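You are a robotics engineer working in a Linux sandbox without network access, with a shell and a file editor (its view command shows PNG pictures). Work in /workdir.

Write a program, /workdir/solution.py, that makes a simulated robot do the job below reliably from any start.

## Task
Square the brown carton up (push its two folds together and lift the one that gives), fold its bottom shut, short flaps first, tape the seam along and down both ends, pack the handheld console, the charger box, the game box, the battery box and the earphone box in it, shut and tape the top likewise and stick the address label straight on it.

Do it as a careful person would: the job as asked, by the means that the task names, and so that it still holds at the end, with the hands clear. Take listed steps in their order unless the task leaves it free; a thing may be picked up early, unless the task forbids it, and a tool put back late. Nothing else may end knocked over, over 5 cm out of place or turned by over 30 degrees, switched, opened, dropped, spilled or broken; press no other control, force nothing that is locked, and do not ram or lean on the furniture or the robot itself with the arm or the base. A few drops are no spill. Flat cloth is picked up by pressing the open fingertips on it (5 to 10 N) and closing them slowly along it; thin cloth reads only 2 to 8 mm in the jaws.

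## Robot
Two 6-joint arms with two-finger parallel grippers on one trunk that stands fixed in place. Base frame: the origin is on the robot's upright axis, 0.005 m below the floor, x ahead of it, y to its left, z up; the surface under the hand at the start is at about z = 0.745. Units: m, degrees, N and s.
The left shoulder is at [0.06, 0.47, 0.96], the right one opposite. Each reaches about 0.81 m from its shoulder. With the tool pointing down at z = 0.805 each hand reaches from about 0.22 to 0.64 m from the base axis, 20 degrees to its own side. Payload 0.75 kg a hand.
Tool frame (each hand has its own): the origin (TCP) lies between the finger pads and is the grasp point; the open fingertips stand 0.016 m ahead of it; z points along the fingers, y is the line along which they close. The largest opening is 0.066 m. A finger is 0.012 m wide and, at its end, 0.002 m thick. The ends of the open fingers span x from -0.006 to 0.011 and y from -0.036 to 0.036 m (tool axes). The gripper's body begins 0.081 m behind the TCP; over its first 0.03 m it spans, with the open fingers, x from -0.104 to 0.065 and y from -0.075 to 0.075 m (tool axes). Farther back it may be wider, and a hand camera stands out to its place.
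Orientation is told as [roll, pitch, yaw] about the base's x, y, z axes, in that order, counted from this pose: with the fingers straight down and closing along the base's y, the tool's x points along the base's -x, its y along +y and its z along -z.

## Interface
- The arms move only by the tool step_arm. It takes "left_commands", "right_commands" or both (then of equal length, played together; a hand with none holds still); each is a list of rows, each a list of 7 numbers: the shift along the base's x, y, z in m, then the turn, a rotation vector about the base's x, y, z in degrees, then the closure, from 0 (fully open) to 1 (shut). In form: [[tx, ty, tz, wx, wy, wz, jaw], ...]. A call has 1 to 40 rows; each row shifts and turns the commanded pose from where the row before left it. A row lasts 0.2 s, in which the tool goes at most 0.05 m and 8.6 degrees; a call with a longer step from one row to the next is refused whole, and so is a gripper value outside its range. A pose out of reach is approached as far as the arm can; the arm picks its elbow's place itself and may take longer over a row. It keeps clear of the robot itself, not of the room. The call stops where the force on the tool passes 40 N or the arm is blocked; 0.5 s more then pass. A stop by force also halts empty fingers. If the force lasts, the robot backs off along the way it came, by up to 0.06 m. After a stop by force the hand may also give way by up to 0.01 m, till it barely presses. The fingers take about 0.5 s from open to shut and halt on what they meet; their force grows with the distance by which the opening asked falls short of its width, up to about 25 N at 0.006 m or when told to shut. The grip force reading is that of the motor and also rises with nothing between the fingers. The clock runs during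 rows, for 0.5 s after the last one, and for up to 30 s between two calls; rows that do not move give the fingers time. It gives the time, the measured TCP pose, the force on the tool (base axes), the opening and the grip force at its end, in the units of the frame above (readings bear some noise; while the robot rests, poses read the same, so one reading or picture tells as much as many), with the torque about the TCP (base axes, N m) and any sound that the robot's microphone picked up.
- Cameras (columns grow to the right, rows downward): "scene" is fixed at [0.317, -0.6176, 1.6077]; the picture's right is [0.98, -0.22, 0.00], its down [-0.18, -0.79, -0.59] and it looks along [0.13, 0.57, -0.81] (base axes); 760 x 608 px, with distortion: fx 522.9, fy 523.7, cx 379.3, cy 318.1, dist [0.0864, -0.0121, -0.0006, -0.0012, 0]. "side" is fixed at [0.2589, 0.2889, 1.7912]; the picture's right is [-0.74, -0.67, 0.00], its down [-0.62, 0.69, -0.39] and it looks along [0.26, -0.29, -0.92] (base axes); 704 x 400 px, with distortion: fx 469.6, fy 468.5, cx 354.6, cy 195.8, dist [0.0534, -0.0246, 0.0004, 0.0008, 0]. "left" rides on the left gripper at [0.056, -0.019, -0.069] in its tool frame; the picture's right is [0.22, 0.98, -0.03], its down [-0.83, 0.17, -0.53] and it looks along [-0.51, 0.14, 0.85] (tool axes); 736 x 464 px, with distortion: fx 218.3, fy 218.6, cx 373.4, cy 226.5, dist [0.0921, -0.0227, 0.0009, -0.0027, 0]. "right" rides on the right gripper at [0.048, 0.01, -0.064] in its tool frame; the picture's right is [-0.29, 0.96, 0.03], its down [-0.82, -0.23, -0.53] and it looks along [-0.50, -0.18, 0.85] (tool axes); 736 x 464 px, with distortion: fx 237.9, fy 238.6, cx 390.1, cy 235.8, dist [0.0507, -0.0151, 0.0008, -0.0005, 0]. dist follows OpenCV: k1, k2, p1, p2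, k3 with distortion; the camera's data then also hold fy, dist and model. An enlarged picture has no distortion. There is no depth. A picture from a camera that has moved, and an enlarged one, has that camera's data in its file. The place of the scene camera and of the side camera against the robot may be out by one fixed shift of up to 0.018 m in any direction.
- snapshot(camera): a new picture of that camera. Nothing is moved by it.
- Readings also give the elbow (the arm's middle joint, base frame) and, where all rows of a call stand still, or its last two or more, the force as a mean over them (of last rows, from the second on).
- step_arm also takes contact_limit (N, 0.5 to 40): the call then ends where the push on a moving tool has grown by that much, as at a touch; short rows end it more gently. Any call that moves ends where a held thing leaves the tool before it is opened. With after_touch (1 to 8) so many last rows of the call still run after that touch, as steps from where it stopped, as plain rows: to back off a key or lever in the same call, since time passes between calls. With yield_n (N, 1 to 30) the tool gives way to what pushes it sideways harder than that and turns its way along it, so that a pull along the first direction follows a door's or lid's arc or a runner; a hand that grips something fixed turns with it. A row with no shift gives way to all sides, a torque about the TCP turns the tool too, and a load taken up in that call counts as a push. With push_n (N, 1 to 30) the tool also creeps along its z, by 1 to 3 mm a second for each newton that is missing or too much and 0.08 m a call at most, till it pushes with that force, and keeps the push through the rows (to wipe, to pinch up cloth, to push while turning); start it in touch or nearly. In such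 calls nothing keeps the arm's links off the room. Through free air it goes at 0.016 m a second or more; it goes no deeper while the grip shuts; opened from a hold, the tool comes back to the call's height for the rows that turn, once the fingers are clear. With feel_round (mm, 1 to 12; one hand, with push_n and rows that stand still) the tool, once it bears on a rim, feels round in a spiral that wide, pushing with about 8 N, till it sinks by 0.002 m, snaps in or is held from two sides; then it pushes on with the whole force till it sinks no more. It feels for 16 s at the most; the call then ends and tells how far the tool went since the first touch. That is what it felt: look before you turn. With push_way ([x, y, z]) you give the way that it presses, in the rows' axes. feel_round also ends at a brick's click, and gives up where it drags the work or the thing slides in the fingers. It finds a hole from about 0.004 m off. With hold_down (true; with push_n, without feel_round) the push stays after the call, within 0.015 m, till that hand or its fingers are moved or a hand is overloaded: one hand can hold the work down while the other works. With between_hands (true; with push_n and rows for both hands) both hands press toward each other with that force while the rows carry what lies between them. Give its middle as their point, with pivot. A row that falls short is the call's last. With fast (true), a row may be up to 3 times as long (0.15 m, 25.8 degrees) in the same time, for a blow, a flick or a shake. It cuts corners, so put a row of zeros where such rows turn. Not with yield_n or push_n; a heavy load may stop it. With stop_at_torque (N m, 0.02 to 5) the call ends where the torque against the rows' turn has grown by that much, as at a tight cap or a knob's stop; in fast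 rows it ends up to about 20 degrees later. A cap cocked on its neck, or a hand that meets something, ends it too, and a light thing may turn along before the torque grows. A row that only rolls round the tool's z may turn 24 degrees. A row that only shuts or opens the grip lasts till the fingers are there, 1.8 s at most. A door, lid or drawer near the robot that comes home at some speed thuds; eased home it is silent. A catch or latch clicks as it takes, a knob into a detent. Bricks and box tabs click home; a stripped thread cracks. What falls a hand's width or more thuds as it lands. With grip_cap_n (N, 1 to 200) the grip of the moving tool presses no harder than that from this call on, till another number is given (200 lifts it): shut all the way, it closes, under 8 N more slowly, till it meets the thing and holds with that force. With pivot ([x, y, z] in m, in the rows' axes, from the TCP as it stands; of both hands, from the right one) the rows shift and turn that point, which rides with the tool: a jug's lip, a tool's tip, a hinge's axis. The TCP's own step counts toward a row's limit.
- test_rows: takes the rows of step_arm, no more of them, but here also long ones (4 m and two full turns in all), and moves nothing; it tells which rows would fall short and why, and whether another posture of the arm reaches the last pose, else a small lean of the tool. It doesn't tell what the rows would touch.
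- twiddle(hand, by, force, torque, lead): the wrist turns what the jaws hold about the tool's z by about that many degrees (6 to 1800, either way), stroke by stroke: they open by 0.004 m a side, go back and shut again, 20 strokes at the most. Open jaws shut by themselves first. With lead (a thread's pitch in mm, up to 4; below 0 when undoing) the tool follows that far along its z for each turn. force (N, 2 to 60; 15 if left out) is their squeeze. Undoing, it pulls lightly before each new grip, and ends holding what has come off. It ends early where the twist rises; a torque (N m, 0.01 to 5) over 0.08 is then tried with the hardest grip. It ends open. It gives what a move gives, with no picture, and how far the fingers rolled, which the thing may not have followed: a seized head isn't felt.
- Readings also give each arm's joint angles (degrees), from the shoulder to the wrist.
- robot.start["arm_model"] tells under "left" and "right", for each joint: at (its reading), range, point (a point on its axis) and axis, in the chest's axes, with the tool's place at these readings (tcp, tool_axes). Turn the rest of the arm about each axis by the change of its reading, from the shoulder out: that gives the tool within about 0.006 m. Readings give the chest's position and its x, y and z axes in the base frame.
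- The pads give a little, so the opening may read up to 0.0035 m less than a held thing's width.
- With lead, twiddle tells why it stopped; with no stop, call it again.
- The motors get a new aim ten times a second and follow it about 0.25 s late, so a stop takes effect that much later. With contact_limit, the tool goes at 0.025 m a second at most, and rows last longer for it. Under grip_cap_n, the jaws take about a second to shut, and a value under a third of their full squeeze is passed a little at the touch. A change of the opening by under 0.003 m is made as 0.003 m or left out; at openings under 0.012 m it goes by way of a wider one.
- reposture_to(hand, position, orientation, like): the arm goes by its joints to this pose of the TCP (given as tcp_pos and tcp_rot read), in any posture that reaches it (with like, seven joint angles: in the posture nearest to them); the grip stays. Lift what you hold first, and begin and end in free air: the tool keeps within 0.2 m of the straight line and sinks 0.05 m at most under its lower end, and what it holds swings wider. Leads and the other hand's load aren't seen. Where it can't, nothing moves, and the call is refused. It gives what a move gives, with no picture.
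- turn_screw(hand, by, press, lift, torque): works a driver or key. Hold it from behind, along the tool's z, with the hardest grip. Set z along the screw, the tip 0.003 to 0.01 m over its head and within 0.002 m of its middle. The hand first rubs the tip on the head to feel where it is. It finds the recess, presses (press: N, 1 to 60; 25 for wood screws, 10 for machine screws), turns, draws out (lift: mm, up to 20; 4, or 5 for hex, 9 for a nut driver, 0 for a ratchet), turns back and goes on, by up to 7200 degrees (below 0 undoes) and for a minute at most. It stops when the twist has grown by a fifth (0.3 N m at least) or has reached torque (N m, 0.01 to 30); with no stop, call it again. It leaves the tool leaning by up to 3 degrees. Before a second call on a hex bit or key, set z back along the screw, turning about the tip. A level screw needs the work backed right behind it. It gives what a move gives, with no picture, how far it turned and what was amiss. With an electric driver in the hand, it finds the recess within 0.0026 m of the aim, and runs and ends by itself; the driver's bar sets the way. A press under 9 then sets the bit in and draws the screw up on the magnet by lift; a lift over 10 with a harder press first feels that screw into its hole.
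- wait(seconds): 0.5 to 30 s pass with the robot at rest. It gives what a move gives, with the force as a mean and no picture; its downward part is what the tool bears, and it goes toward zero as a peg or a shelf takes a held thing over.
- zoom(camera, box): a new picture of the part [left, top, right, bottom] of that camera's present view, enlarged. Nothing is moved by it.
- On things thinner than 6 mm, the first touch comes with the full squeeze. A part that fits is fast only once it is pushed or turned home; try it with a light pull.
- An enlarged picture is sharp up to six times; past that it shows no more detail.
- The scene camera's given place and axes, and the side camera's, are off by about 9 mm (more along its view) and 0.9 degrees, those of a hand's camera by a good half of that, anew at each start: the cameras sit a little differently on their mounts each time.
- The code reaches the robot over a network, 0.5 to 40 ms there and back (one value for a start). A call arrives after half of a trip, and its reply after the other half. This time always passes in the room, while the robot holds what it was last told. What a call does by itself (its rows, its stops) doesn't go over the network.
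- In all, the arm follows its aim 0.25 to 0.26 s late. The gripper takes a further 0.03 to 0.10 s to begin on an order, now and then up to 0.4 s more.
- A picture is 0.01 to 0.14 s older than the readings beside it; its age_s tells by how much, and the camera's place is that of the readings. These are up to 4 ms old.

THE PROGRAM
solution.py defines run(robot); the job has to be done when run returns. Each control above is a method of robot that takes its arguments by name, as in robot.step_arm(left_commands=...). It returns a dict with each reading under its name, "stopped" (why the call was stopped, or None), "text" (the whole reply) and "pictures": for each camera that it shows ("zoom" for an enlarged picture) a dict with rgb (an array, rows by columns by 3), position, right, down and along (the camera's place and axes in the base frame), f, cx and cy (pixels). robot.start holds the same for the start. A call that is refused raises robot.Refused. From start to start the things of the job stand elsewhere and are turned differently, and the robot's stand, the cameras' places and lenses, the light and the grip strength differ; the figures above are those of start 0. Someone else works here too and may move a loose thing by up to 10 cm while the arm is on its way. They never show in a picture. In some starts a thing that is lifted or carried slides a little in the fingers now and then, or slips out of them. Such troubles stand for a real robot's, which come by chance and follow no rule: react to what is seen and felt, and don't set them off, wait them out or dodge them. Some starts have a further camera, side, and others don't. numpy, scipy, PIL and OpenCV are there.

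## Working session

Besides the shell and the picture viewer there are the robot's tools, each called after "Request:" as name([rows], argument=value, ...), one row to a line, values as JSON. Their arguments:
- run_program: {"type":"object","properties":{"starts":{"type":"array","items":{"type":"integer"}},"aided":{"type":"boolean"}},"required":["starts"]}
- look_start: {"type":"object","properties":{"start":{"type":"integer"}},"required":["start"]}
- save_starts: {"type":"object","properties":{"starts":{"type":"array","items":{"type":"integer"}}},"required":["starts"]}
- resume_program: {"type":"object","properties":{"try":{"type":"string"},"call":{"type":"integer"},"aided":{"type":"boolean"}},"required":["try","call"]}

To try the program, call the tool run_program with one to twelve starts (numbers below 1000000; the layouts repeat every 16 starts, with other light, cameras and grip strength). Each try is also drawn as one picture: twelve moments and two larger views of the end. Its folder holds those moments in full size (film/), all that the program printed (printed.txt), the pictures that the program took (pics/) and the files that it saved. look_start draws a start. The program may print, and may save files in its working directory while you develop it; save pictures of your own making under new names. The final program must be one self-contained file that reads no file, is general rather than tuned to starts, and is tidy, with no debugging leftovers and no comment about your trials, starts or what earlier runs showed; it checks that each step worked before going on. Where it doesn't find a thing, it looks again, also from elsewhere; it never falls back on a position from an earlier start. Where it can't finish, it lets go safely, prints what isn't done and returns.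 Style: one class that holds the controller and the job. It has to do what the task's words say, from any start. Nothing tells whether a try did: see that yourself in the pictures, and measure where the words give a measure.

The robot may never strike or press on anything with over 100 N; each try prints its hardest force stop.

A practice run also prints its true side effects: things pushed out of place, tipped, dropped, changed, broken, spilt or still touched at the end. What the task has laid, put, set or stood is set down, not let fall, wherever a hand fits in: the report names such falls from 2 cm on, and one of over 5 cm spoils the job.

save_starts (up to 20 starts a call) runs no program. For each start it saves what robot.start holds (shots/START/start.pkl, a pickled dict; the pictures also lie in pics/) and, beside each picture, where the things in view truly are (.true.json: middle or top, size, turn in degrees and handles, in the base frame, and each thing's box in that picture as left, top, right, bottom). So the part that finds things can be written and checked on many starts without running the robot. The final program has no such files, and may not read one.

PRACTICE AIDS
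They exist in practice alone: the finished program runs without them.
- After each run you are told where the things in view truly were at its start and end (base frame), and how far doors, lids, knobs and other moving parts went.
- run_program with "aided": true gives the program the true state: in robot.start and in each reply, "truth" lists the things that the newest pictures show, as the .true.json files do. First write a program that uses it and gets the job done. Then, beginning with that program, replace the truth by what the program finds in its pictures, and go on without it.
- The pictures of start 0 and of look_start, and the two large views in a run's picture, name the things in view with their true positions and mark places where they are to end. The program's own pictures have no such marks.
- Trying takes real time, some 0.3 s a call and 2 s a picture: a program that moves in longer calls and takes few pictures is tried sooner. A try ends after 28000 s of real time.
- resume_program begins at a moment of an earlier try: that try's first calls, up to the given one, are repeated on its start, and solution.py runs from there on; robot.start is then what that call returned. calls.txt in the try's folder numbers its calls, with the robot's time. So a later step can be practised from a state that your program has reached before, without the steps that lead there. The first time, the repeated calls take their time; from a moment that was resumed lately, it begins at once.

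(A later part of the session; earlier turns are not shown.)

```bash
cd /workdir && cat src/b_core.py
```

```text
class Job:
    """The controller of both arms, their eyes, and the steps of the job."""

    def __init__(self, robot):
        self.robot = robot
        self.now = robot.start
        self.sounds = []
        self.first = {camera: (camera, picture, self.reading(camera) if camera in HANDS else None)
                      for camera, picture in robot.start["pictures"].items()}
        self.fixed = [camera for camera in self.first if camera not in HANDS]
        self.offset = {hand: np.zeros(6) for hand in HANDS}  # true minus read joint angles
        self.mount = {camera: np.zeros(6) for camera in (*HANDS, *self.fixed)}  # true minus given seat (mm, degrees)
        self.jaw = {hand: 0.0 for hand in HANDS}
        self.load = {hand: 0.0 for hand in HANDS}
        self.squeeze = 200
        self.goal, self.command, self.push, self.way = {}, {}, {}, {}
        for hand in HANDS:
            self.take_over(hand)
        self.table, self.boards, self.items, self.packed = None, [], {}, {}
        self.carton, self.upright, self.rim, self.taped = None, False, TALL, {TALL: False, LOW: False}
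        self.held, self.gun_shift, self.label_miss = None, np.zeros(3), None
        # The middles of the parts of the table that are searched first.
        self.sleeve, self.gun, self.label = np.array([[0.45, 0.12, -92, 2], [0.45, -0.27, 0, 0.78], [0.38, -0.39, 0, 0.825]])

    # ------------------------------------------------------------------ arms

    def call(self, control, **arguments):
        reply = getattr(self.robot, control)(**arguments)
        if "left_tcp_pos" in reply:
            self.now = reply
        for line in reply["text"].splitlines():
            if line.startswith("heard:"):
                self.sounds += line[6:].replace(",", " ").split()
        return reply

    def reading(self, hand):
        """The hand's place and axes as the motors tell them."""
        axes = Rotation.from_euler("xyz", self.now[hand + "_tcp_rot"], degrees=True).as_matrix() @ DOWN
        return self.now[hand + "_tcp_pos"] + TIP * axes[:, 2], axes

    def joints(self, hand):
        return inverse(hand, *self.reading(hand)) + self.offset[hand]

    def pose(self, hand):
        return forward(hand, self.joints(hand))

    def width(self, hand):
        return self.now[hand + "_width"]

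    def force(self, hand):
        """The force on the hand, without its load and the joints' friction."""
        arm = self.pose(hand)
        friction = DRAG + [0, 0.085 * abs(own_weight(arm)[1]), 0, 0, 0, 0]
        phantom = np.linalg.lstsq(jacobian(arm), self.way[hand] * friction, rcond=None)[0][:3]
        return self.now[hand + "_wrist_force"] + phantom + self.load[hand] * Z

    def lead(self, hand, q):
        """The TCP command under which the arm stands at q, given its load, push and way of motion."""
        arm = forward(hand, q)
        torque, weight = jacobian(arm)[:, :3] @ (self.push[hand] + self.load[hand] * Z), own_weight(arm)
        stiction = STICTION + [0, 0.07 * abs(weight[1] - torque[1]), 0, 0, 0, 0]
        arm = forward(hand, q - self.offset[hand] - SAG * weight + stiction * self.way[hand] + GIVE * torque)
        return arm.place - TIP * arm.axes[:, 2], arm.axes

    def take_over(self, hand):
        """Starts afresh from where the arm has come to rest under its weight."""
        self.goal[hand] = self.joints(hand)
        self.push[hand] = np.zeros(3)
        self.way[hand] = np.clip(SAG * own_weight(self.pose(hand)) / STICTION, -1, 1)
        self.command[hand] = self.lead(hand, self.goal[hand])

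    def trim(self, hand, share=0.6):
        """Corrects the book-kept command by where the arm stands in free air."""
        (place, axes), (seen_place, seen_axes) = self.command[hand], self.lead(hand, self.joints(hand))
        self.command[hand] = place + share * (seen_place - place), turn(share * turn_of(seen_axes @ axes.T)) @ axes

    def play(self, paths):
        """Runs lists of (joint angles, jaw, push), one for each hand that moves, side by side."""
        for hand, path in paths.items():
            postures = np.array([self.goal[hand]] + [step[0] for step in path])
            if min(map(leeway, postures)) < min(0, leeway(postures[0]) - 1) or np.abs(np.diff(postures, axis=0)).max() > 40:
                raise RuntimeError(f"the {hand} hand cannot get to {forward(hand, postures[-1]).place.round(2)}")
        rows = {hand: [] for hand in paths}
        for i in range(max(map(len, paths.values()))):
            steps = {}
            for hand, path in paths.items():
                q, self.jaw[hand], self.push[hand] = path[min(i, len(path) - 1)]
                self.way[hand] = np.clip(self.way[hand] + (q - self.goal[hand]) / 0.08, -1, 1)
                self.goal[hand] = q
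                (old_place, old_axes), (place, axes) = self.command[hand], self.lead(hand, q)
                steps[hand], self.command[hand] = np.r_[place - old_place, turn_of(axes @ old_axes.T)], (place, axes)
            parts = 1 + int(max(max(np.linalg.norm(s[:3]) / 0.0499, np.linalg.norm(s[3:]) / 8.55) for s in steps.values()))
            for hand in paths:
                rows[hand] += [[*(steps[hand] / parts).tolist(), float(self.jaw[hand])]] * parts
        for i in range(0, max(map(len, rows.values())), 40):
            reply = self.call("step_arm", grip_cap_n=self.squeeze, **{hand + "_commands": rows[hand][i:i + 40] for hand in rows})
            stopped = reply["stopped"] or "".join(line for line in reply["text"].splitlines() if "out of reach" in line)
            if stopped:
                for hand in HANDS if "force" in stopped else paths:
                    self.take_over(hand)
                raise RuntimeError(f"the arms were stopped: {stopped}")

    def path(self, hand, aims, shares, wristwise=False):
        """Postures along straight lines through the aims; shares tells for each leg how far along it each one lies."""
        q, jaw, push, path = self.goal[hand], self.jaw[hand], self.push[hand], []
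        for aim, leg in zip(aims, shares):
            start = forward(hand, q)
            place, axes = (old if new is None else new for old, new in zip(start[:2], aim))
            end, end_push = inverse(hand, place, axes), push if aim.push is None else aim.push * np.ones(3)
            jaw, swing = jaw if aim.jaw is None else aim.jaw, turn_of(axes @ start.axes.T)
            for share in leg:
                at = start.place + share * (place - start.place)
                between = q + share * (end - q) if wristwise else inverse(hand, at, turn(share * swing) @ start.axes)
                for _ in range(5 * wristwise):
                    arm = forward(hand, between)
                    slope = jacobian(arm)[:3, :3]
                    between[:3] += np.degrees(np.linalg.solve(slope @ slope.T + 1e-4 * np.eye(3), slope @ (at - arm.place)))
                    between[2] = max(between[2], min(q[2], end[2], 50))
                path.append((between, jaw, push + share * (end_push - push)))
            q, push = end, end_push
        return path

    def move(self, left=None, right=None, speed=0.1, spin=30, wristwise=False):
        """Takes the hands through their aims, leg by leg together, at so many m and degrees a second at most.

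        Wristwise, the wrist's joints turn evenly; otherwise the tool does."""
        aims = {hand: aim if isinstance(aim, list) else [aim] for hand, aim in zip(HANDS, (left, right)) if aim is not None}
        seconds = np.zeros(max(map(len, aims.values())))
        for hand in aims:
            ends = [(self.goal[hand], None, self.push[hand])] + self.path(hand, aims[hand], [[1]] * len(seconds))
            for i, ((q, _, push), (end, _, end_push)) in enumerate(zip(ends, ends[1:])):
                a, b = forward(hand, q), forward(hand, end)
                swing = max(np.linalg.norm(turn_of(b.axes @ a.axes.T)), np.abs(end - q).max() * (1 if wristwise else 0.6))
                seconds[i] = max(seconds[i], np.linalg.norm(b.place - a.place) / speed, swing / spin, np.linalg.norm(end_push - push) / 20)
        shares = [np.linspace(0, 1, 2 + int(time / 0.201))[1:] for time in seconds]
        self.play({hand: self.path(hand, aims[hand], shares, wristwise) for hand in aims})

    def fly(self, left=None, right=None, speed=0.2, spin=38):
        """A move through free air, which ends at rest and corrects the command by what is read there."""
        aims = {hand: (aim if isinstance(aim, list) else [aim]) + [Aim()] for hand, aim in zip(HANDS, (left, right)) if aim is not None}
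        self.move(**aims, speed=speed, spin=spin, wristwise=True)
        for hand in aims:
            self.trim(hand)

    def together(self, pairs, **pace):
        """Takes both hands through a list of (left aim, right aim)."""
        self.move(*map(list, zip(*pairs)), **pace)

    def shifted(self, hand, by, jaw=None):
        """The aim that lies so far from the present one, without any push."""
        return Aim(forward(hand, self.goal[hand]).place + by, None, jaw, 0)

    def grip(self, hand, jaw, seconds=0.8):
        self.move(**{hand: [Aim(jaw=jaw)] * round(seconds / 0.2)})

    def clasp(self, hand, what, width, slack, squeeze=200):
        """Shuts the hand on a thing that should be about so wide."""
        self.squeeze = squeeze
        self.grip(hand, 1, 1.2)
        if abs(self.width(hand) - width) > slack:
            raise RuntimeError(f"the {hand} hand has missed {what}")
        self.load[hand] = 1

    def release(self, hand):
        self.load[hand], self.squeeze = 0, 200
        self.grip(hand, max(0.0, 1 - (self.width(hand) + 0.011) / 0.066))

    def withdraw(self):
        """Sets down what each hand holds and lifts it clear of the work, as far as it can get."""
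        for hand in HANDS:
            with suppress(RuntimeError):
                while self.load[hand] and self.width(hand) > 0.001 and self.force(hand)[2] < 6 and self.pose(hand).place[2] > self.table + 0.012:
                    self.move(**{hand: self.shifted(hand, -0.008 * Z)})
            with suppress(RuntimeError):
                self.release(hand)
            for _ in range(4):
                place = self.pose(hand).place
                with suppress(RuntimeError):
                    if place[2] < 1:
                        self.fly(**{hand: Aim(place + 0.065 * Z + 0.01 * unit(SHOULDER[hand] + 0.3 * X - place), push=0)}, speed=0.1)

    # ------------------------------------------------------------------ cameras

    def shoot(self, camera, at=None, half=None):
        """A picture with the pose read beside it; a fixed camera's may be enlarged round a place."""
        if at is None:
            picture = self.call("snapshot", camera=camera)["pictures"][camera]
        else:
            whole = self.view(*self.first[camera])
            size = np.array(whole.rgb.shape[1::-1])
            reach = np.minimum(whole.focal[0] * half / np.linalg.norm(at - whole.place) * size / size[1], size / 2)
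            middle = np.clip(project(whole, at), reach, size - reach)
            picture = self.call("zoom", camera=camera, box=[int(edge) for edge in (*(middle - reach), *(middle + reach))])["pictures"]["zoom"]
        return camera, picture, self.reading(camera) if camera in HANDS else None

    def view(self, camera, picture, reading):
        """The picture with the camera's true place and axes."""
        place = np.array(picture["position"])
        axes = Rotation.from_matrix(np.column_stack([picture["right"], picture["down"], picture["along"]])).as_matrix()
        shift, twist = self.mount[camera][:3] / 1000, turn(self.mount[camera][3:])
        if reading is None:
            place, axes = place + shift, twist @ axes
        else:
            arm = forward(camera, inverse(camera, *reading) + self.offset[camera])
            place, axes = arm.place + arm.axes @ ((place - reading[0]) @ reading[1] + shift), arm.axes @ twist @ reading[1].T @ axes
        return View(camera, place, axes, (float(picture["f"]), float(picture.get("fy", picture["f"]))),
                    (float(picture["cx"]), float(picture["cy"])), [float(k) for k in picture.get("dist", [0] * 4)], picture["rgb"])

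    def adjust(self, shots):
        """Finds the joints' offsets and the cameras' seats under which all pictures show the same room.

        Returns for each camera how many of its sightings agree."""
        views = [self.view(*shot) for shot in shots]
        seen_from, which, rough = sightings(views)
        places, axes = (np.array(column) for column in list(zip(*views))[1:3])
        rays = np.einsum("ni,nij->nj", unit(rough - places[seen_from]), axes[seen_from])
        noise = np.array([max(0.5 / view.focal[0], 0.0006) for view in views])[seen_from]
        guess = np.column_stack([np.bincount(which, column) for column in rough.T]) / np.bincount(which)[:, None]
        points = guess.copy()
        unknowns = [(hand, self.offset[hand], i, spread) for hand in HANDS for i, spread in enumerate((1.5, 0.3, 0.3, 3, 3, 3))]
        unknowns += [(camera, seat, i, spread * (1 if camera in HANDS else 2)) for camera, seat in self.mount.items()
                     for i, spread in enumerate((5, 5, 5, 0.4, 0.4, 0.4))]
        prior = np.array([spread ** -2.0 for *_, spread in unknowns])
        for step in range(25):
            views = [self.view(*shot) for shot in shots]
            places, axes = (np.array(column) for column in list(zip(*views))[1:3])
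            if step % 8 == 0:
                effect = np.zeros((len(views), 6, len(unknowns)))
                for k, (camera, values, i, _) in enumerate(unknowns):
                    values[i] += 0.01
                    for v in (v for v, view in enumerate(views) if view.camera == camera):
                        moved = self.view(*shots[v])
                        effect[v, :, k] = np.r_[moved.place - places[v], np.radians(turn_of(moved.axes @ axes[v].T))] / 0.01
                    values[i] -= 0.01
            seen = np.einsum("nij,nj->ni", axes[seen_from], rays)
            reach = points[which] - places[seen_from]
            miss = unit(reach) - seen
            error, tolerance = np.linalg.norm(miss, axis=1) / noise, max(1.2, 40 * 0.75 ** step)
            weight = (1 / (1 + (error / tolerance) ** 2) / noise / tolerance)[:, None, None]
            by_point = weight * (np.eye(3) - seen[:, :, None] * seen[:, None]) / np.linalg.norm(reach, axis=1)[:, None, None]
            by_view = np.concatenate([-by_point, weight * np.cross(np.eye(3), seen[:, None])], 2)
            a = np.column_stack([(by_view @ effect[seen_from]).reshape(-1, len(unknowns)), (weight[:, 0] * miss).ravel()])
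            b = sparse.bsr_matrix((by_point, which, np.arange(len(which) + 1)))
            firmness = np.tile(100.0 * np.eye(3), (len(points), 1, 1))
            np.add.at(firmness, which, by_point @ by_point)
            coupling = b.T @ a
            coupling[:, -1] += 100 * (points - guess).ravel()
            follow = np.linalg.solve(firmness, coupling.reshape(len(points), 3, -1)).reshape(coupling.shape)
            normal = a.T @ a - coupling.T @ follow
            now = np.array([values[i] for _, values, i, _ in unknowns])
            change = -np.linalg.solve(normal[:-1, :-1] + np.diag(prior), normal[:-1, -1] + prior * now)
            points -= (follow @ np.r_[change, 1]).reshape(-1, 3)
            for (_, values, i, _), by in zip(unknowns, change):
                values[i] += by
        return {camera: int(sum(views[v].camera == camera for v in seen_from[error < 2])) for camera in self.mount}
```

```bash
cd /workdir && cat src/c_see.py
```

```text
    def vantage(self, hand, eye, at):
        """The aim at which the hand's camera looks from one place at another."""
        _, picture, (place, axes) = self.first[hand]
        way = unit(at - eye)
        turned = tool(way, np.cross(Z, way)) @ tool(picture["along"] @ axes, Y).T
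        return Aim(eye - turned @ ((picture["position"] - place) @ axes), turned, 0, 0)

    def survey(self):
        """Learns where the hands and the cameras truly are."""
        self.fly(*[Aim(np.array([0.33, 0.35 * SIDE[hand], 1.05]), DOWN) for hand in HANDS])
        shots = []
        for posture in SURVEY:
            self.fly(*[Aim(*forward(hand, MIRROR[hand] * posture)[:2]) for hand in HANDS])
            shots += [self.shoot(hand) for hand in HANDS]
        self.fly(*[Aim(np.array([0.25, 0.55 * SIDE[hand], 1.05]), DOWN) for hand in HANDS])
        for camera in self.fixed:
            shots.append(self.shoot(camera))
            shots += [self.shoot(camera, np.array(at), 0.2) for at in ((0.8, 0.04, 0.87), (0.5, 0.42, 0.75), (0.42, -0.32, 0.78), (0.45, 0.03, 0.75))]
        self.adjust(shots)

    def eye_view(self, hand):
        return without_fingers(self.view(*self.shoot(hand)), self.pose(hand), self.width(hand))

    def look(self, at, half, hands):
        """Views of a place from some hands and from the fixed cameras."""
        return [self.eye_view(hand) for hand in hands] + [self.view(*self.shoot(camera, at, half)) for camera in self.fixed]

    def looks(self, at, half, eyes, glance=False):
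        """Ever new sets of views of a place, each with how much more widely to search. A glance, from where the hands are, may come first."""
        if glance:
            yield self.look(at, half, eyes), 0
        for step, wider in ((0 * Z, 0), (0.08 * X, 0.04), (0.08 * Z, 0.12)):
            self.fly(**{hand: self.vantage(hand, eye + step, at) for hand, eye in eyes.items()})
            yield self.look(at, half + wider, eyes), wider

    def find(self, what, shape, guess, spread, sure, eyes, glance=False):
        """The parameters of a shape that fits fresh views with a sure score."""
        lines = shape(np.array([guess], float))[0].reshape(-1, 3)
        at = (lines.min(0) + lines.max(0)) / 2
        for views, wider in self.looks(at, max(0.16, np.linalg.norm(lines - at, axis=1).max()), eyes, glance):
            found, score = fit(views, shape, guess, np.r_[spread[:3] + wider * np.array([1, 1, 200]), spread[3:]])
            if score > sure:
                return found
        raise RuntimeError(f"{what} is not to be seen")

    def see_sleeve(self, glance=False):
        self.sleeve = self.find("the carton", partial(sleeve_shape, rim=self.rim), [*self.sleeve, self.table], (0.12, 0.16, 35, 60, 0.003), 0.12, BOTH_EYES, glance)[:4]
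        self.sleeve[3] = max(self.sleeve[3], 2)

    def see_carton(self, short=10, long=10):
        """Finds the standing carton, whose short and long flaps may be so many degrees from where they are expected."""
        shape = partial(carton_shape, table=self.table, rim=self.rim)
        self.carton = self.find("the carton", shape, self.carton, (0.11, 0.11, 25, 12, short, short, long, long), 0.14, BOTH_EYES)
        self.carton[4:] = np.clip(self.carton[4:], -90, 90)

    def see_rest(self):
        """Finds out whether the squared carton lies or stands, and on which end."""
        rim = LOW if self.taped[TALL] else TALL
        ends = [(rim, 0)] + [(TALL, 90)] * self.taped[TALL]
        for views, wider in self.looks(self.on_table(ABREAST, 0.09)[0], 0.2, BOTH_EYES):
            reach = (0.12 + wider, 0.12 + wider, 35)
            fits = [fit(views, partial(sleeve_shape, rim=rim), [*self.sleeve, self.table], (*reach, 15, 0.003))]
            fits += [fit(views, partial(carton_shape, table=self.table, rim=height), [*ABREAST, 0] + [flaps] * 4, (*reach, 15, 10, 10, 10, 10)) for height, flaps in ends]
            best = np.argmax([score for _, score in fits])
            found, score = fits[best]
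            if score > 0.14:
                if best:
                    self.carton, self.rim, self.upright = found, ends[best - 1][0], True
                else:
                    self.sleeve, self.rim, self.upright = found[:4], rim, False
                return
        raise RuntimeError("the carton is not to be seen")

    def see_tape(self):
        """Looks whether tape lies all along the seam and down both ends."""
        self.see_carton(long=50)
        middle, e, across = self.on_table(self.carton, self.rim)
        self.fly(right=self.vantage("right", middle + 0.21 * e - 0.17 * across + 0.11 * Z, middle + 0.08 * e))
        places = [(middle + along * e + 0.004 * Z, Z) for along in np.linspace(-0.103, 0.103, 15)]
        places += [(middle + (LONG / 2 + 0.002) * way - depth * Z, way) for way in (e, -e) for depth in (0.008, 0.023, 0.038)]
        contrasts = [tape_contrast(self.eye_view(hand), *map(np.array, zip(*places)), across) for hand in HANDS]
        self.taped[self.rim] = bool(np.max(contrasts, 0).min() > 0.3)

    def see_gun(self, glance=False):
        shape = partial(rigid_shape, gun_body())
        self.gun = self.find("the tape gun", shape, self.gun, (0.14, 0.14, 35, 0.012), 0.22, RIGHT_EYE, glance)

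    def see_label(self, glance=False):
        shape = partial(rigid_shape, feeder_body())
        self.label = self.find("the label", shape, self.label, (0.14, 0.14, 35, 0.015), 0.3, RIGHT_EYE, glance)

    def fit_item(self, views, name, guess, spread):
        """An item's spot, scale and foot height near a guess, and the fit's score."""
        return fit(views, partial(item_shape, name=name, table=self.table), guess, spread)

    def see_items(self):
        """Finds the items that are still to be packed, from more and more places."""
        self.items, views, at = {}, [], np.array([0.5, 0.35, self.table + 0.025])
        for sweep, targets in enumerate(SWEEPS):
            if len(self.items) + len(self.packed) == len(ITEMS):
                return
            for target in targets:
                self.fly(self.vantage("left", np.array([0.2 + 0.3 * target[0], 0.21 + 0.5 * target[1], 1.13]), np.r_[target, at[2]]))
                views.append(self.eye_view("left"))
            fixed = self.look(at + 0.05 * Y, 0.27 + 0.1 * sweep, [])
            for name, (size, hue, _) in ITEMS.items():
                if name not in (*self.packed, *self.items):
                    spots, reach = patches(views + fixed, hue, at, (0.33, 0.35 + 0.15 * sweep), 3), 0.025 + size[0] / 8
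                    fits = [self.fit_item(views + fixed, name, (*spot, 0, 1, 0.005), (reach, reach, 90, 0.1, 0.006)) for spot in spots]
                    item, score = max(fits, key=lambda found: found[1])
                    if score > 0.25:
                        self.items[name] = item
        if not self.items:
            raise RuntimeError("an item is not to be seen")

    def see_packing(self):
        """Finds the carton, which items are in it, and where the others are."""
        self.see_carton()
        middle, e, across = self.on_table(self.carton, 0.03)
        self.fly(self.vantage("left", middle - 0.06 * e + 0.33 * Z, middle))
        rgb, _ = resample(self.eye_view("left"), grid(middle, e, across, LONG / 2, SHORT / 2, 0.002))
        self.shares = {name[:3]: round(float(cv2.blur(hue_match(rgb, ITEMS[name][1]), (12, 12)).max()), 2) for name in ITEMS}
        for name, item in self.items.items():
            if cv2.blur(hue_match(rgb, ITEMS[name][1]), (12, 12)).max() > 0.2:
                self.packed[name] = size_of(name, item)[2]
        self.see_items()

    def find_things(self):
        """Finds the label, the gun and the table's height, the items, the two boards and the flat carton."""
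        self.see_label()
        self.gun[3] = self.label[3] - 0.046
        self.see_gun()
        self.table = (self.label[3] + self.gun[3]) / 2 - 0.06
        self.see_items()
        top = block((*np.divide(BOARD, -2), 0), (*np.divide(BOARD, 2), 0.008))[:1]
        shape = partial(rigid_shape, (edges_of(top[None])[0], top))
        self.boards = [self.find("a board", shape, [*np.mean([thing[:2] for thing in things], 0), 0, self.table], (0.09, 0.09, 90, 0.002), 0.2, eye, True)
                       for things, eye in (((self.gun, self.label), RIGHT_EYE), (self.items.values(), LEFT_EYE))]
        self.see_sleeve()
```

```bash
cd /workdir && sed -n 1,290p src/d_job.py
```

```text
    # ------------------------------------------------------------------ squaring up

    def achieve(self, step, see, done, failure, tries=4):
        """Repeats a step till it is seen to have worked."""
        while not done():
            if not tries:
                raise RuntimeError(failure)
            tries -= 1
            try:
                step()
            except RuntimeError as mishap:
                failure = str(mishap)
                self.withdraw()
            see()

    def pressing(self, hand, place, force=0):
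        """The aim of nearly shut fingertips on a level surface; they lean out as far as the reach needs."""
        reach = (place - SHOULDER[hand]) * [1, 1, 0]
        return Aim(place, facing(unit(reach), np.interp(np.linalg.norm(reach), (0.47, 0.68), (0, 38))), 0.75, -force * Z)

    def on_table(self, spot, height=0.0):
        """The place above a spot, with the level directions along its heading and to the left of that."""
        return np.array([spot[0], spot[1], self.table + height]), *level(spot[2])

    def roomiest(self):
        """The spot for the flat carton that leaves the fingers room beside the boards and the tape roll."""
        def room(spot):
            middle, u, away = self.on_table(spot)
            fingers = np.array([middle + along * u + aside * away for along in (-0.125, 0.273) for aside in (-0.038, 0, 0.038)])
            card = outline(np.r_[(middle + 0.075 * u)[:2], spot[2]], (0.375, 0.25), 9)
            gaps = [outside(board, BOARD, points).min() + spare for board in self.boards for points, spare in ((fingers, 0), (card, 0.012))]
            return min(0.024, np.linalg.norm(fingers - roll, axis=1).min() - 0.068, 0.595 - np.linalg.norm(fingers[4] - SHOULDER["right"]), *gaps)

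        middle, a, b = self.on_table(self.gun)
        roll, best = middle + ROLL @ np.array([a, b, Z]), np.array([0.46, 0.11, -90])
        spots = best + np.mgrid[-0.08:0.03:0.02, -0.05:0.05:0.004, -20:21:4].reshape(3, -1).T
        merits = [room(spot) - np.sum(((spot - best) * [0.8, 0.8, 0.002]) ** 2) for spot in (self.sleeve[:3], *spots)]
        return self.sleeve[:3] if merits[0] > max(merits) - 0.005 else spots[np.argmax(merits[1:])]

    def make_room(self):
        """Slides the flat carton to where the fingers can get down beside both folds."""
        def pressing(spot, height, force):
            middle, u, _ = self.on_table(spot, height)
            return self.pressing("left", middle - 0.05 * u, force), self.pressing("right", middle + 0.2 * u, force)

        for _ in range(3):
            start, end = self.sleeve[:3], self.roomiest()
            if np.abs((end - start) * [1, 1, 0.002]).max() < 0.005:
                return
            self.fly(*pressing(start, 0.04, 0))
            self.together([pressing(start, 0.01, 0), *[pressing(spot, 0.01, 5) for spot in np.linspace(start, end, 4)],
                           pressing(end, 0.01, 0), pressing(end, 0.05, 0)], speed=0.05, spin=15)
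            self.sleeve[:3] = end
            self.see_sleeve()

    def open_sleeve(self):
        """Pushes the two folds together and lifts the right one, which gives."""
        def at_folds(apart, height, force=0, lift=0.0):
            middle, u, _ = self.on_table(start, height)
            return (Aim(middle - (0.117 + apart) * u + lift / 10 * Z, facing(u, 12), 0, force * u - min(force, 10) * Z),
                    Aim(middle + (0.267 + apart) * u + (lift + 0.001) * Z, facing(-u, -8), 0, -force * u - min(force, 3) * Z))

        def opened(angle, force, share):
            middle, u, _ = self.on_table(start + share * (end - start))
            foot, top = middle - 0.117 * u + max(0.003, angle / 10000) * Z, middle + 0.117 * u + 0.15 * lean(u, Z, angle) - 0.006 * Z
            way = unit(top - foot)
            return Aim(foot, facing(u, max(12, angle - 48)), 0, force * way), Aim(top, facing(-u, np.interp(angle, (30, 80), (-8, 10))), 0, -force * way)

        self.make_room()
        start, end = self.sleeve[:3].copy(), np.array([0.465, np.clip(self.sleeve[1] - 0.03, 0.04, 0.08), -90])
        self.fly(*at_folds(0.006, 0.08))
        self.fly(*at_folds(0.006, 0.02), speed=0.1)
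        self.together([at_folds(0.006, 0.001), [Aim(push=-5 * Z)] * 2], speed=0.03)
        heights = [self.pose(hand).place[2] - 0.001 for hand in HANDS]
        if max(heights) > min(self.table + 0.005, min(heights) + 0.0035):
            raise RuntimeError("the fingers are not down beside the folds")
        self.table = np.mean(heights)
        self.together([at_folds(0, 0.001, 2), at_folds(0, 0.001, 22)], speed=0.03)
        self.together([at_folds(0, 0.001, force, lift) for force, lift in ((26, 0.006), (30, 0.012), (34, 0.016))], speed=0.015)
        self.together([opened(*stage) for stage in ((8, 24, 0), (12, 18, 0), (20, 14, 0))], speed=0.04, spin=15)
        if np.linalg.norm(self.pose("left").place - self.pose("right").place) < 0.36:
            raise RuntimeError("a fold has slipped from the fingers")
        self.together([opened(*stage) for stage in ((30, 10, 0), (40, 8, 0.1), (55, 7, 0.6), (70, 6, 1), (82, 5, 1))], speed=0.04, spin=15)
        self.call("wait", seconds=3)
        self.together([opened(*stage) for stage in ((65, 2, 1), (50, 1, 1), (36, 0, 1))], speed=0.05)
        self.move(self.shifted("left", 0.1 * Z + 0.02 * Y), self.shifted("right", 0.06 * Z - 0.03 * Y))
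        self.sleeve = np.r_[end, 32]

    def square_sleeve(self):
        """Holds the lowest flap down and bends the walls past square, so that they spring back to square."""
        middle, u, away = self.on_table(self.sleeve)
        flap, holding = middle - 0.113 * away + 0.03 * u, facing(away, 49)

        def at_wall(angle, off=0.0):
            return Aim(middle + (0.116 + off) * u + 0.15 * lean(u, Z, angle) - np.interp(angle, (32, 44), (0.009, 0.018)) * lean(u, Z, max(angle, 90)),
                       facing(-u, np.interp(angle, (55, 125), (8, 45))), 0)

        angle = self.sleeve[3]
        self.fly([Aim(flap - 0.05 * away + 0.14 * Z, holding), Aim(flap - 0.012 * away + 0.03 * Z)], at_wall(angle + 8, 0.035))
        self.move([Aim(flap + 0.016 * Z), Aim(flap + 0.01 * Z, push=-13 * Z)], at_wall(angle, 0.012), speed=0.05)
        self.move(right=[at_wall(a) for a in np.linspace(angle, 139, 14)], speed=0.08)
        self.call("wait", seconds=5)
        self.move(right=[at_wall(a) for a in np.linspace(130, 70, 7)])
        self.move([Aim(flap + 0.02 * Z, push=0), Aim(flap + 0.08 * Z - 0.025 * away), Aim(flap + 0.17 * Z - 0.07 * away)], self.shifted("right", 0.05 * u + 0.05 * Z))
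        self.sleeve[3] = 88

    def stand_up(self):
        """Takes the lying carton by its upper near flap and stands it on its far end."""
        middle, u, away = self.on_table(self.sleeve)
        edge = middle + (self.rim - DEEP / 2) * away
        flap, axes = middle + SHORT * lean(u, Z, self.sleeve[3]) + 0.002 * Z - 0.1 * away - 0.015 * u, tool(lean(away, u, 32), Z)

        def carried(angle, lift):
            end, _, across = self.on_table(ABREAST)
            share = angle / 90
            turned = turn((share * (ABREAST[2] - self.sleeve[2]) + 10 * np.sin(np.pi * share)) * Z) @ turn(-1.02 * angle * u)
            return Aim(edge + share * (end - SHORT / 2 * across - edge) + lift * Z + turned @ (flap - edge), turned @ axes)

        self.fly([Aim(flap - 0.07 * away + 0.07 * Z, axes, 0.2), Aim(flap - 0.06 * away)])
        self.move(Aim(flap), speed=0.07)
        self.clasp("left", "the flap", 0.004, 0.003)
        self.move([carried(*stage) for stage in ((15, 0), (40, 0), (65, 0.01), (90, 0.03))])
        self.move(carried(90, 0.003), speed=0.05)
        self.release("left")
        self.move(self.shifted("left", 0.05 * Z - 0.04 * u, 0.2))

    # ------------------------------------------------------------------ flaps

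    def fold_short_flaps(self):
        """Folds both short flaps at once, then bends them far in so that they stay down."""
        middle, e, _ = self.on_table(self.carton, self.rim - 0.002)

        def spread(angle):
            inward = level(self.carton[2] + np.interp(angle, (8, 25), (self.carton[3], 0)))[0]
            return [Aim(middle - side * LONG / 2 * e + 0.058 * lean(Z, side * inward, angle) - 0.005 * lean(side * inward, -Z, angle),
                        facing(side * inward, np.interp(angle, (15, 50), (86, 60))), 0) for side in (1, -1)]

        def pointed(angle, radius=0.055):
            tilt = np.interp(angle, (90, 150), (25, 12))
            return [Aim(middle - LONG / 2 * way + radius * lean(Z, way, angle) - 0.002 * lean(way, -Z, angle) + 0.02 * np.cross(Z, e),
                        turn(15 * e) @ tool(lean(-Z, way, tilt), -e), 1) for way in (e, -e)]

        self.fly(*[[aim._replace(place=aim.place + 0.05 * Z), aim] for aim in spread(-30)])
        self.together([spread(angle) for angle in range(-15, 40, 10)], speed=0.025)
        self.together([spread(angle) for angle in (*range(45, 100, 10), 95, 95, 70, 45, 20)], speed=0.06)
        self.fly(*pointed(0, 0.085))
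        self.together([pointed(angle) for angle in range(20, 151, 10)], speed=0.06)
        self.call("wait", seconds=8)
        self.together([pointed(angle) for angle in range(135, 0, -20)])
        self.carton[3:6] = 0, 84, 84

    def clamp(self, spot, height, apart=0.0, force=0):
        """The aims of the shut hands against the carton's end walls; the right one rolls back as far as its reach needs."""
        middle, e, _ = self.on_table(spot, height)

        def against(way, tilt, roll):
            return Aim(middle - (LONG / 2 + 0.004 + apart) * way, turn(roll * e) @ tool(lean(-Z, way, tilt), -e), 1, force * way)

        rolls = np.arange(12, 61, 4)
        bends = [inverse("right", *against(-e, 44, roll)[:2])[2] for roll in rolls]
        return against(e, 24, -10), against(-e, 44, np.interp(58, bends, rolls))

    def slide_to(self, spot):
        """Slides and turns the carton between both hands."""
        start, height = self.carton[:3], min(self.rim - 0.023, 0.135)
        self.fly(*map(list, zip(self.clamp(start, height + 0.13, 0.025), self.clamp(start, height, 0.018))))
        self.together([self.clamp(start, height), *[self.clamp(at, height, 0, 10) for at in np.linspace(start, spot, 8)],
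                       self.clamp(spot, height), self.clamp(spot, height, 0.02)], speed=0.06, spin=25)
        self.carton[:3] = spot
        self.fly(*self.clamp(spot, height + 0.13, 0.025))

    def bring_to(self, spot):
        self.achieve(partial(self.slide_to, spot), self.see_carton, lambda: np.all(np.abs(self.carton[:3] - spot) < (0.014, 0.014, 4)), "the carton does not slide into place")

    def fold_long_flaps(self):
        """Folds both long flaps at once and holds them down till their creases have set."""
        middle, e, across = self.on_table(self.carton, self.rim + 0.002)

        def spread(angle, off=0.0):
            return [Aim(middle + along * e - (SHORT / 2 + off) * way + FLAP * lean(Z, way, angle) - 0.022 * lean(Z, way, max(angle, 17 - tilt) + 13),
                        facing(way, tilt), 0) for way, along, tilt in ((-across, -0.062, 58), (across, -0.015, 27))]

        first = min(self.carton[6:]) - 5
        self.fly(*[[aim._replace(place=aim.place + 0.035 * Z), aim] for aim in spread(first, 0.02)])
        self.together([spread(angle) for angle in np.linspace(first, 90, 16)] + [[Aim(push=-10 * Z)] * 2], speed=0.06)
        self.call("wait", seconds=8)
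        self.together([[Aim(push=0)] * 2] + [spread(angle) for angle in (70, 45, 20)])
        self.carton[6:] = 45

    # ------------------------------------------------------------------ tape

    def at_gun(self, tilt, height=0.0, back=0.0, jaw=None, leaning=0):
        """The aim at which the right hand, tilted toward the roller, has the handle of the lying gun; it may lean away from the label feeder."""
        middle, a, b = self.on_table(self.gun, 0.037 + height)
        axes = turn(-leaning * a) @ tool(lean(-Z, a, tilt), -b)
        return Aim(middle + GRIP @ np.array([a, b, Z]) - leaning / 4000 * b - back * lean(-Z, a, tilt), axes, jaw)

    def take_gun(self, tilt):
        self.fly(right=[self.at_gun(tilt, 0.1, 0.07, 0.45, 9), self.at_gun(tilt, 0.02, 0.07, 0.45, 9)])
        self.see_gun(glance=True)
        self.fly(right=self.at_gun(tilt, 0, 0.07, 0.45, 9), speed=0.1)
        self.move(right=[self.at_gun(tilt, 0, 0, 0.45, 9), self.at_gun(tilt, 0, 0, 0.58, 8), self.at_gun(tilt)], speed=0.06, spin=12)
        self.clasp("right", "the tape gun", 0.0217, 0.003)
        hand, (middle, a, b) = self.pose("right"), self.on_table(self.gun, 0.037)
        self.held = (middle - hand.place) @ hand.axes, hand.axes.T @ np.column_stack([a, b, Z])
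        self.load["right"] = GUN_WEIGHT / 2

    def shift_gun(self, by):
        """Lays the gun so far (x, y, heading) from where it lies."""
        self.take_gun(5)
        self.move(right=self.at_gun(5, 0.008))
        self.gun[:3] += by
        self.gun_shift += by
        self.move(right=self.at_gun(5, 0.008), speed=0.04, spin=12)
        self.leave_gun(5)

    def see_gun_in_hand(self):
        hand = self.pose("right")
        place, axes = hand.place + hand.axes @ self.held[0], hand.axes @ self.held[1]
        self.fly(self.vantage("left", np.array([0.4, 0.1, 1.08]), place))
        found, score = fit(self.look(place, 0.18, HANDS), partial(held_shape, place=place, axes=axes), np.zeros(6), (0.025, 0.003, 0.012, 2, 20, 2))
        if score < 0.15:
            raise RuntimeError("the tape gun has slipped")
        self.held = (place + axes @ found[:3] - hand.place) @ hand.axes, self.held[1] @ turn(found[3:])

    def rolling(self, along, height, tilt, push=0 * Z):
        """The aim that sets the gun's roller so far along the seam and above the rim, with its handle tilted toward the near end."""
        middle, e, across = self.on_table(self.carton, self.rim + height)
        gun = np.column_stack([lean(-Z, e, tilt), lean(e, Z, tilt), -across])
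        axes = gun @ self.held[1].T
        roller = middle + along * e
        place = roller - gun @ ROLLER - axes @ self.held[0]
        torque = (np.cross(roller - place, push) + np.cross(roller + gun @ (0.7 * ROLL - ROLLER) - place, GUN_WEIGHT * Z)) @ across
        return Aim(place, turn(GUN_GIVE * (torque - np.clip(torque, -GUN_HOLD, GUN_HOLD)) * across) @ axes, 1, push)

    def upending(self, share, lift=0.0):
        """The aim that tips the gun up about its roller, at its place on the board: a weak grip cannot hold it level."""
        middle, a, b = self.on_table(self.gun, 0.037 + lift)
        lying, toe = np.column_stack([a, b, Z]), ROLLER + [0.008, -0.008, -0.029]
        gun = turn(-share * (20 + self.gun[2]) * Z) @ turn(45 * share * b) @ turn(55 * share ** 2 * a) @ lying
        axes = gun @ self.held[1].T
        return Aim(middle + (lying - gun) @ toe - axes @ self.held[0], axes, 1, 0)

    def tape(self):
        """Fetches the gun, tapes the seam and lays the gun back."""
        tilt = 28 if self.rim == TALL else 34
        self.bring_to(ASLANT)
        self.see_gun()
        handy = np.r_[self.gun[:2] + max(0, 0.425 - self.gun[0]) * level(self.gun[2])[0][:2], min(self.gun[2], 3)]
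        if handy[0] > self.gun[0] + 0.008 or handy[2] < self.gun[2] - 5:
            self.shift_gun(handy - self.gun[:3])
        self.take_gun(tilt)
        self.move(right=[self.upending(share) for share in np.linspace(0.2, 1, 5)], spin=25)
        self.load["right"] = GUN_WEIGHT
        try:
            self.move(right=self.upending(1, 0.1))
            self.fly(right=self.rolling(0.16, 0.02, -15))
            self.see_gun_in_hand()
            self.roll_tape()
        finally:
            if self.width("right") > 0.015:
                self.return_gun(tilt)

    def return_gun(self, tilt):
        hand, (middle, e, _) = self.pose("right"), self.on_table(self.carton)
        along = (hand.place + hand.axes @ (self.held[0] + self.held[1] @ ROLLER) - middle) @ e
        self.move(right=self.rolling(along, 0.05, np.interp(along, (-0.15, 0.15), (20, -10))))
        self.fly(self.shifted("left", 0.07 * Z + 0.03 * Y))
        self.fly(right=[self.rolling(0.15, 0.06, -10), self.upending(1, 0.1), self.upending(1, 0.02)])
        self.load["right"] = GUN_WEIGHT / 2
        self.move(right=[self.upending(share, 0.004) for share in np.linspace(1, 0, 6)], speed=0.06, spin=25)
        self.leave_gun(tilt)

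    def roll_tape(self):
        """Rolls tape up the far end, along the seam and down the near end, while the left hand holds the flaps shut."""
        middle, e, across = self.on_table(self.carton, self.rim + 0.006)
        astride, aside = middle - 0.05 * e, middle - 0.045 * e + 0.055 * across
        self.fly(Aim(astride + 0.08 * Z, facing(e, 35), 0), self.rolling(0.14, -0.05, -45))
        self.move([Aim(astride + 0.02 * Z), Aim(astride, push=-14 * Z)], speed=0.06)
        pace = dict(speed=0.04, spin=20)
        self.move([Aim(), Aim(push=6 * e - 14 * Z)], [self.rolling(0.125, -0.052, -45), self.rolling(0.125, -0.052, -45, -7 * e)], **pace)
        self.move(right=self.rolling(0.125, 0.004, -45, -7 * e), **pace)
        self.move(Aim(push=-14 * Z), [self.rolling(0.128, 0.006, -40), self.rolling(0.125, 0.028, -20), self.rolling(0.092, 0.026, 8)], **pace)
        self.move(right=[self.rolling(0.092, 0.016, 10), self.rolling(0.092, 0.016, 10, -8 * Z)], **pace)
        self.move(right=self.rolling(0.112, 0.016, 10, -7 * Z), **pace)
        self.move(right=[self.rolling(0.114, 0.026, 10), self.rolling(0.092, 0.026, 10), self.rolling(0.092, 0.016, 10, -8 * Z)], **pace)
        self.move(right=self.rolling(0.05, 0.016, 10, -8 * Z), **pace)
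        self.move(Aim(astride + 0.03 * Z, push=0), speed=0.05)
        self.fly(Aim(aside + 0.03 * Z, facing(across, -35)))
```

```bash
cd /workdir && sed -n 290,530p src/d_job.py
```

```text
        self.fly(Aim(aside + 0.03 * Z, facing(across, -35)))
        self.move([Aim(aside + 0.003 * Z), Aim(aside, push=-15 * Z)], speed=0.05)
        self.move(right=[self.rolling(-0.06, 0.016, 15, -8 * Z), self.rolling(-0.095, 0.016, 22, -8 * Z)], **pace)
        self.move(right=[self.rolling(-0.12, 0.016, 28, -7 * Z), self.rolling(-0.134, 0.006, 42), self.rolling(-0.135, -0.022, 54)], **pace)
        self.move(Aim(push=-7 * e - 16 * Z), self.rolling(-0.125, -0.024, 56, 7 * e), **pace)
        self.move(right=self.rolling(-0.125, -0.004, 56, 7 * e), **pace)
        self.move(right=[self.rolling(-0.135, -0.004, 54), self.rolling(-0.135, -0.022, 54), self.rolling(-0.125, -0.024, 56, 7 * e)], **pace)
        self.move(right=self.rolling(-0.125, -0.052, 56, 7 * e), **pace)
        self.move(right=[self.rolling(-0.125, -0.052, 45, 6 * e), self.rolling(-0.127, -0.052, 33, 4 * e)], **pace)
        self.move(Aim(push=-14 * Z), self.rolling(-0.15, -0.05, 33), **pace)
        self.carton[4:] = 90

    def leave_gun(self, tilt):
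        self.load["right"] = 0
        self.move(right=self.at_gun(tilt), speed=0.03)
        self.grip("right", 0.58)
        self.move(right=[self.at_gun(tilt, 0, 0, 0.5, 9), self.at_gun(tilt, 0, 0.07, 0.5, 9), self.at_gun(tilt, 0.1, 0.07, 0.5, 9)], spin=15)

    # ------------------------------------------------------------------ packing

    def lay_down(self):
        """Lifts the carton between both hands, at its centre of gravity, and rolls it onto its far wall."""
        def rolled(spot, roll, height, apart=0.0, force=0):
            middle, e, _ = self.on_table(spot, height)
            return [Aim(middle - (LONG / 2 + 0.003 + apart) * way, turn(roll * e) @ tool(lean(-Z, way, 56), -e), 1, force * way) for way in (e, -e)]

        self.bring_to(ABREAST)
        start, end = self.carton[:3] - 0.004 * X, ABREAST + 0.03 * X
        self.fly(*map(list, zip(rolled(start, 25, 0.22, 0.04), rolled(start, 66, 0.135, 0.025), rolled(start, 66, 0.113, 0.02))))
        self.together([rolled(start, 66, 0.113), rolled(start, 66, 0.113, 0, 20), rolled(start, 66, 0.13, 0, 20)], speed=0.05)
        self.together([rolled(end, roll, 0.15, 0, 20) for roll in range(51, -25, -15)], spin=25)
        self.together([rolled(end, -24, 0.081, 0, 20), rolled(end, -24, 0.081), rolled(end, -24, 0.081, 0.012), rolled(end, -20, 0.11, 0.025)], speed=0.05)
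        self.fly(*rolled(end, -10, 0.21, 0.04))
        self.sleeve = np.r_[end + 0.012 * X, 90]

    def splay_long_flaps(self):
        """Bends the long flaps far out, to make room for the hand."""
        middle, e, across = self.on_table(self.carton, self.rim + 0.002)

        def pulling(angle, radius=0.058):
            return [Aim(middle + SHORT / 2 * way + radius * lean(Z, way, angle), tool(lean(-Z, side * e, 40) + out * way, across), 1)
                    for way, side, out in ((across, 1, 0.15), (-across, -1, 0))]

        self.fly(*pulling(-15, 0.11))
        self.together([pulling(angle) for angle in range(-25, 116, 14)], speed=0.08)
        self.call("wait", seconds=8)
        self.together([pulling(angle) for angle in (100, 70, 40)] + [pulling(20, 0.12)])
        self.carton[6:] = -65

    def grasp_height(self, name):
        """How far above an item's foot the fingertips take it."""
        return max(0.006, size_of(name, self.items[name])[2] - 0.016)

    def gap_to_others(self, name, points):
        return min((outside(item, size_of(other, item), points).min() for other, item in self.items.items() if other != name), default=1)

    def grasp_of(self, name, spot):
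        """The roomiest upright grasp of an item at a spot: how much room it leaves, and the tool's axes."""
        middle, size = self.on_table(spot, 0.012)[0], size_of(name, self.items[name])
        grasps = []
        for quarter in range(0, 4, 1 if size[0] == size[1] else 2):
            a, b = level(spot[2] + 90 * quarter)
            fingers = [middle + i * 0.012 * a + j * 0.045 * b for i in (-1, 1) for j in (-1, 1)]
            body = [middle + 0.115 * a, middle - 0.065 * a, middle + 0.08 * b, middle - 0.08 * b]
            room = [(leeway(inverse("left", middle + lift * Z, tool(-Z, b))) - 4) / 500 for lift in (0, 0.07)]
            room += [middle[0] - 0.06 * abs(b[0]) - 0.215, outside(self.carton, (0.25, 0.32), body).min(), self.gap_to_others(name, fingers) + 0.01]
            grasps.append((min(room) + a[0] / 1000, tool(-Z, b)))
        return max(grasps, key=lambda grasp: grasp[0])

    def handy_spot(self, name):
        """The nearest spot at which an item can be grasped, and whether other items are in its way there."""
        item = self.items[name]
        if self.grasp_of(name, item)[0] > 0:
            return item[:3], False
        blocked = []
        for far in np.arange(0.02, 0.25, 0.02):
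            if blocked and far > np.linalg.norm(blocked[0] - item[:3]) + 0.03:
                break
            for spot in item[:3] + far * level(np.arange(0, 360, 20))[0]:
                if self.grasp_of(name, spot)[0] > 0.012:
                    if all(self.gap_to_others(name, outline(at, size_of(name, item))) > 0 for at in np.linspace(spot, item[:3], 8, endpoint=False)):
                        return spot, False
                    blocked.append(spot)
        return (blocked + [item[:3]])[0], True

    def drag(self, name, spot):
        """Slides an item to a spot under the left fingertips."""
        item = self.items[name]
        start, end = (self.on_table(at, item[4] + size_of(name, item)[2] + 0.004)[0] for at in (item, spot))
        self.fly(self.pressing("left", start + 0.06 * Z))
        self.move([self.pressing("left", *stage) for stage in ((start, 0), (start, 5), (end, 5), (end, 0), (end + 0.05 * Z, 0))], speed=0.05)

    def pick(self, name):
        """Takes an item up in the left hand."""
        def over(height, jaw=0.0):
            item = self.items[name]
            return Aim(self.on_table(item, item[4] + self.grasp_height(name) + height)[0], turn((item[2] - first) * Z) @ axes, jaw)

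        first, axes = self.items[name][2], self.grasp_of(name, self.items[name])[1]
        self.fly([over(0.17), over(0.065)])
        self.items[name], score = self.fit_item([self.eye_view("left")], name, self.items[name], (0.015, 0.015, 12, 0.02, 0.001))
        if score < 0.25:
            raise RuntimeError(f"the {name} is no longer where it was")
        self.fly(over(0.035), speed=0.08)
        self.move(over(0), speed=0.04)
        if self.pose("left").place[2] > over(0.005).place[2]:
            raise RuntimeError(f"the fingers are not down beside the {name}")
        self.clasp("left", f"the {name}", size_of(name, self.items[name])[1], 0.007, 14)
        self.move(over(0.065, 1), speed=0.08)

    def stow(self, name):
        """Sets the held item down in its berth. In an end berth the hand leans, to clear the short flap."""
        along, aside = ITEMS[name][2]
        floor = 0.004 + sum(height for other, height in self.packed.items() if ITEMS[other][2] == (along, aside))
        middle, e, across = self.on_table(self.carton, self.grasp_height(name))

        def over(along, height, tilt, share=1.0):
            return Aim(middle + along * e + share * aside * across + height * Z, tool(lean(-Z, e, tilt), -e))

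        tilt = 24 * np.sign(along)
        way_in = [over(-0.03, 0.21, 15, 0), over(-0.01, 0.15, 0, 0.3), over(0.95 * along, 0.105, tilt, 0.6), over(along, floor + 0.04, tilt)]
        self.fly([Aim(middle - 0.25 * e + 0.21 * Z), way_in[0]])
        self.move(way_in[1:], speed=0.08)
        self.move(over(along, floor + abs(tilt) / 1600, tilt), speed=0.04)
        self.release("left")
        self.move(way_in[::-1])

    def pack_next(self):
        """Packs an item that can be grasped, or slides one to where it can."""
        spots = {name: self.handy_spot(name) for name in self.items}
        name = min(spots, key=lambda name: spots[name][1])
        if np.any(spots[name][0] != self.items[name][:3]):
            self.drag(name, spots[name][0])
        else:
            self.pick(name)
            self.stow(name)

    # ------------------------------------------------------------------ label

    def at_label(self, spot, height, pitch, back=0.0, jaw=None):
        """The aim at which the right hand, from the right, pinches the near corner of a label that lies level at a spot."""
        middle, a, b = self.on_table(spot, height)
        way = lean(b, a, np.interp(self.label[0], (0.28, 0.37), (-16, 10)))
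        return Aim(middle - 0.049 * a - 0.023 * b - back * lean(b, -Z, 10), tool(lean(way, -Z, pitch), Z), jaw)

    def label_spot(self):
        return self.carton[:3] - 0.029 * level(self.carton[2])[1]

    def fetch_label(self):
        """Peels the label off its feeder and holds it over its place."""
        self.see_label()
        pitch = np.interp(self.label[0], (0.28, 0.37), (44, 30))
        self.fly(right=[self.at_label(self.label, height, pitch, 0.04, 0) for height in (0.18, 0.12)])
        self.see_label(glance=True)
        self.fly(right=[self.at_label(self.label, height, pitch, 0.04, 0.65) for height in (0.12, 0.083)], speed=0.1)
        self.move(right=self.at_label(self.label, 0.083, pitch), speed=0.04)
        self.grip("right", 1)
        self.move(right=self.at_label(self.label, 0.14, pitch), speed=0.025)
        self.move(right=self.at_label(self.label, 0.26, 30))
        self.fly(right=[self.at_label((0.5, -0.28, -10), 0.26, 25), *[self.at_label(self.label_spot(), height, 6) for height in (0.24, 0.18)]], speed=0.12)

    def see_label_at(self, height, droop):
        """How far (x, y, heading) from its place the label is, which hangs or lies at about that height; None if it is not there."""
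        spot = self.label_spot()
        at = self.on_table(spot, height)[0]
        self.fly(self.vantage("left", at + [-0.02, 0.13, 0.2], at))
        found, score = fit(self.look(at, 0.12, ["left"]), label_shape, [*spot, at[2], droop, 0], (0.025, 0.025, 20, 0.006, droop, droop / 2))
        return found[:3] - spot if score > 0.3 else None

    def stick_label(self):
        """Lays the label along the seam, holds it with the left hand while the right lets go, and presses it down all over."""
        def see():
            self.label_miss = self.see_label_at(0.18, 22)

        self.achieve(self.fetch_label, see, lambda: self.label_miss is not None, "the label does not come off its feeder")
        spot, (middle, e, _) = self.label_spot() - self.label_miss, self.on_table(self.label_spot(), self.rim + 0.005)
        self.fly(Aim(middle + 0.04 * e + 0.11 * Z, facing(e, 30), 0.3), self.at_label(spot, 0.17, 6))
        self.move(right=self.at_label(spot, 0.12, 3), speed=0.03)
        self.move([Aim(middle + 0.04 * e), Aim(push=-6 * Z)], speed=0.05)
        self.grip("right", 0.85)
        self.move(right=self.at_label(spot, 0.122, 6, 0.04), speed=0.02)
        self.fly(right=[self.at_label(spot, 0.14, 20, 0.06), self.at_label(spot + [0, -0.15, 0], 0.22, 45, 0.06)])
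        for jaw, first in ((0.2, 0.048), (0.7, -0.048)):
            for along in np.linspace(first, -first, 7):
                self.move([self.shifted("left", 0.012 * Z), Aim(middle + along * e + 0.012 * Z, jaw=jaw), Aim(middle + along * e), Aim(push=-8 * Z)], speed=0.06)
        self.move(self.shifted("left", 0.06 * Z))
        self.see_carton(0, 0)
        miss = self.see_label_at(self.rim + 0.003, 0)
        if miss is None or abs(miss[2]) > 6:
            raise RuntimeError("the label does not lie straight on the carton")

    def tidy_up(self):
        """Slides the gun back to where it lay, if it had to be shifted, and takes the hands clear."""
        self.see_gun()
        self.achieve(lambda: self.shift_gun(-self.gun_shift), self.see_gun, lambda: np.hypot(*self.gun_shift[:2]) < 0.012, "the tape gun is out of place")

    # ------------------------------------------------------------------ the whole job

    def steps(self):
        """The names of the job's steps, each with what does it."""
        def until(*arguments):
            return partial(self.achieve, *arguments)

        def shutting(end):
            yield f"fold the {end}'s short flaps", until(self.fold_short_flaps, partial(self.see_carton, short=90), lambda: min(self.carton[4:6]) > 70, "a short flap stays up")
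            yield f"turn the {end}'s seam toward the gun", partial(self.bring_to, ASLANT)
            yield f"fold the {end}'s long flaps", until(self.fold_long_flaps, partial(self.see_carton, long=110), lambda: min(self.carton[6:]) > 25, "a long flap stays up")
            yield f"tape the {end}", until(self.tape, self.see_tape, lambda: self.taped[self.rim], "the tape has gaps", 3)

        yield "survey the room", self.survey
        yield "find the things", self.find_things
        yield "open the carton", until(self.open_sleeve, self.see_sleeve, lambda: self.sleeve[3] > 20, "the carton stays flat")
        yield "square it up", until(self.square_sleeve, self.see_sleeve, lambda: self.sleeve[3] > 78, "the walls spring back")
        yield "stand it up", until(self.stand_up, self.see_rest, lambda: self.upright, "the carton does not stand")
        yield from shutting("bottom")
        yield "turn it over", until(lambda: self.lay_down() if self.upright else self.stand_up(), self.see_rest, lambda: self.upright and self.rim == LOW, "the carton does not turn", 6)
        yield "spread the top flaps", until(self.splay_long_flaps, partial(self.see_carton, long=70), lambda: max(self.carton[6:]) < -45, "a long flap stays up")
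        yield "find the items", self.see_items
        yield "pack them", until(self.pack_next, self.see_packing, lambda: len(self.packed) == len(ITEMS), "an item does not go in", 18)
        yield from shutting("top")
        yield "stick the label on", self.stick_label
        yield "put the gun back", self.tidy_up

    def run(self):
        names, steps = zip(*self.steps())
        for done, step in enumerate(steps):
            try:
                step()
            except (RuntimeError, self.robot.Refused) as failure:
                print(f"Stopped because {failure}. Not done: {', '.join(names[done:])}.")
                self.withdraw()
                return
        print("The carton is packed, taped and labelled.")
```

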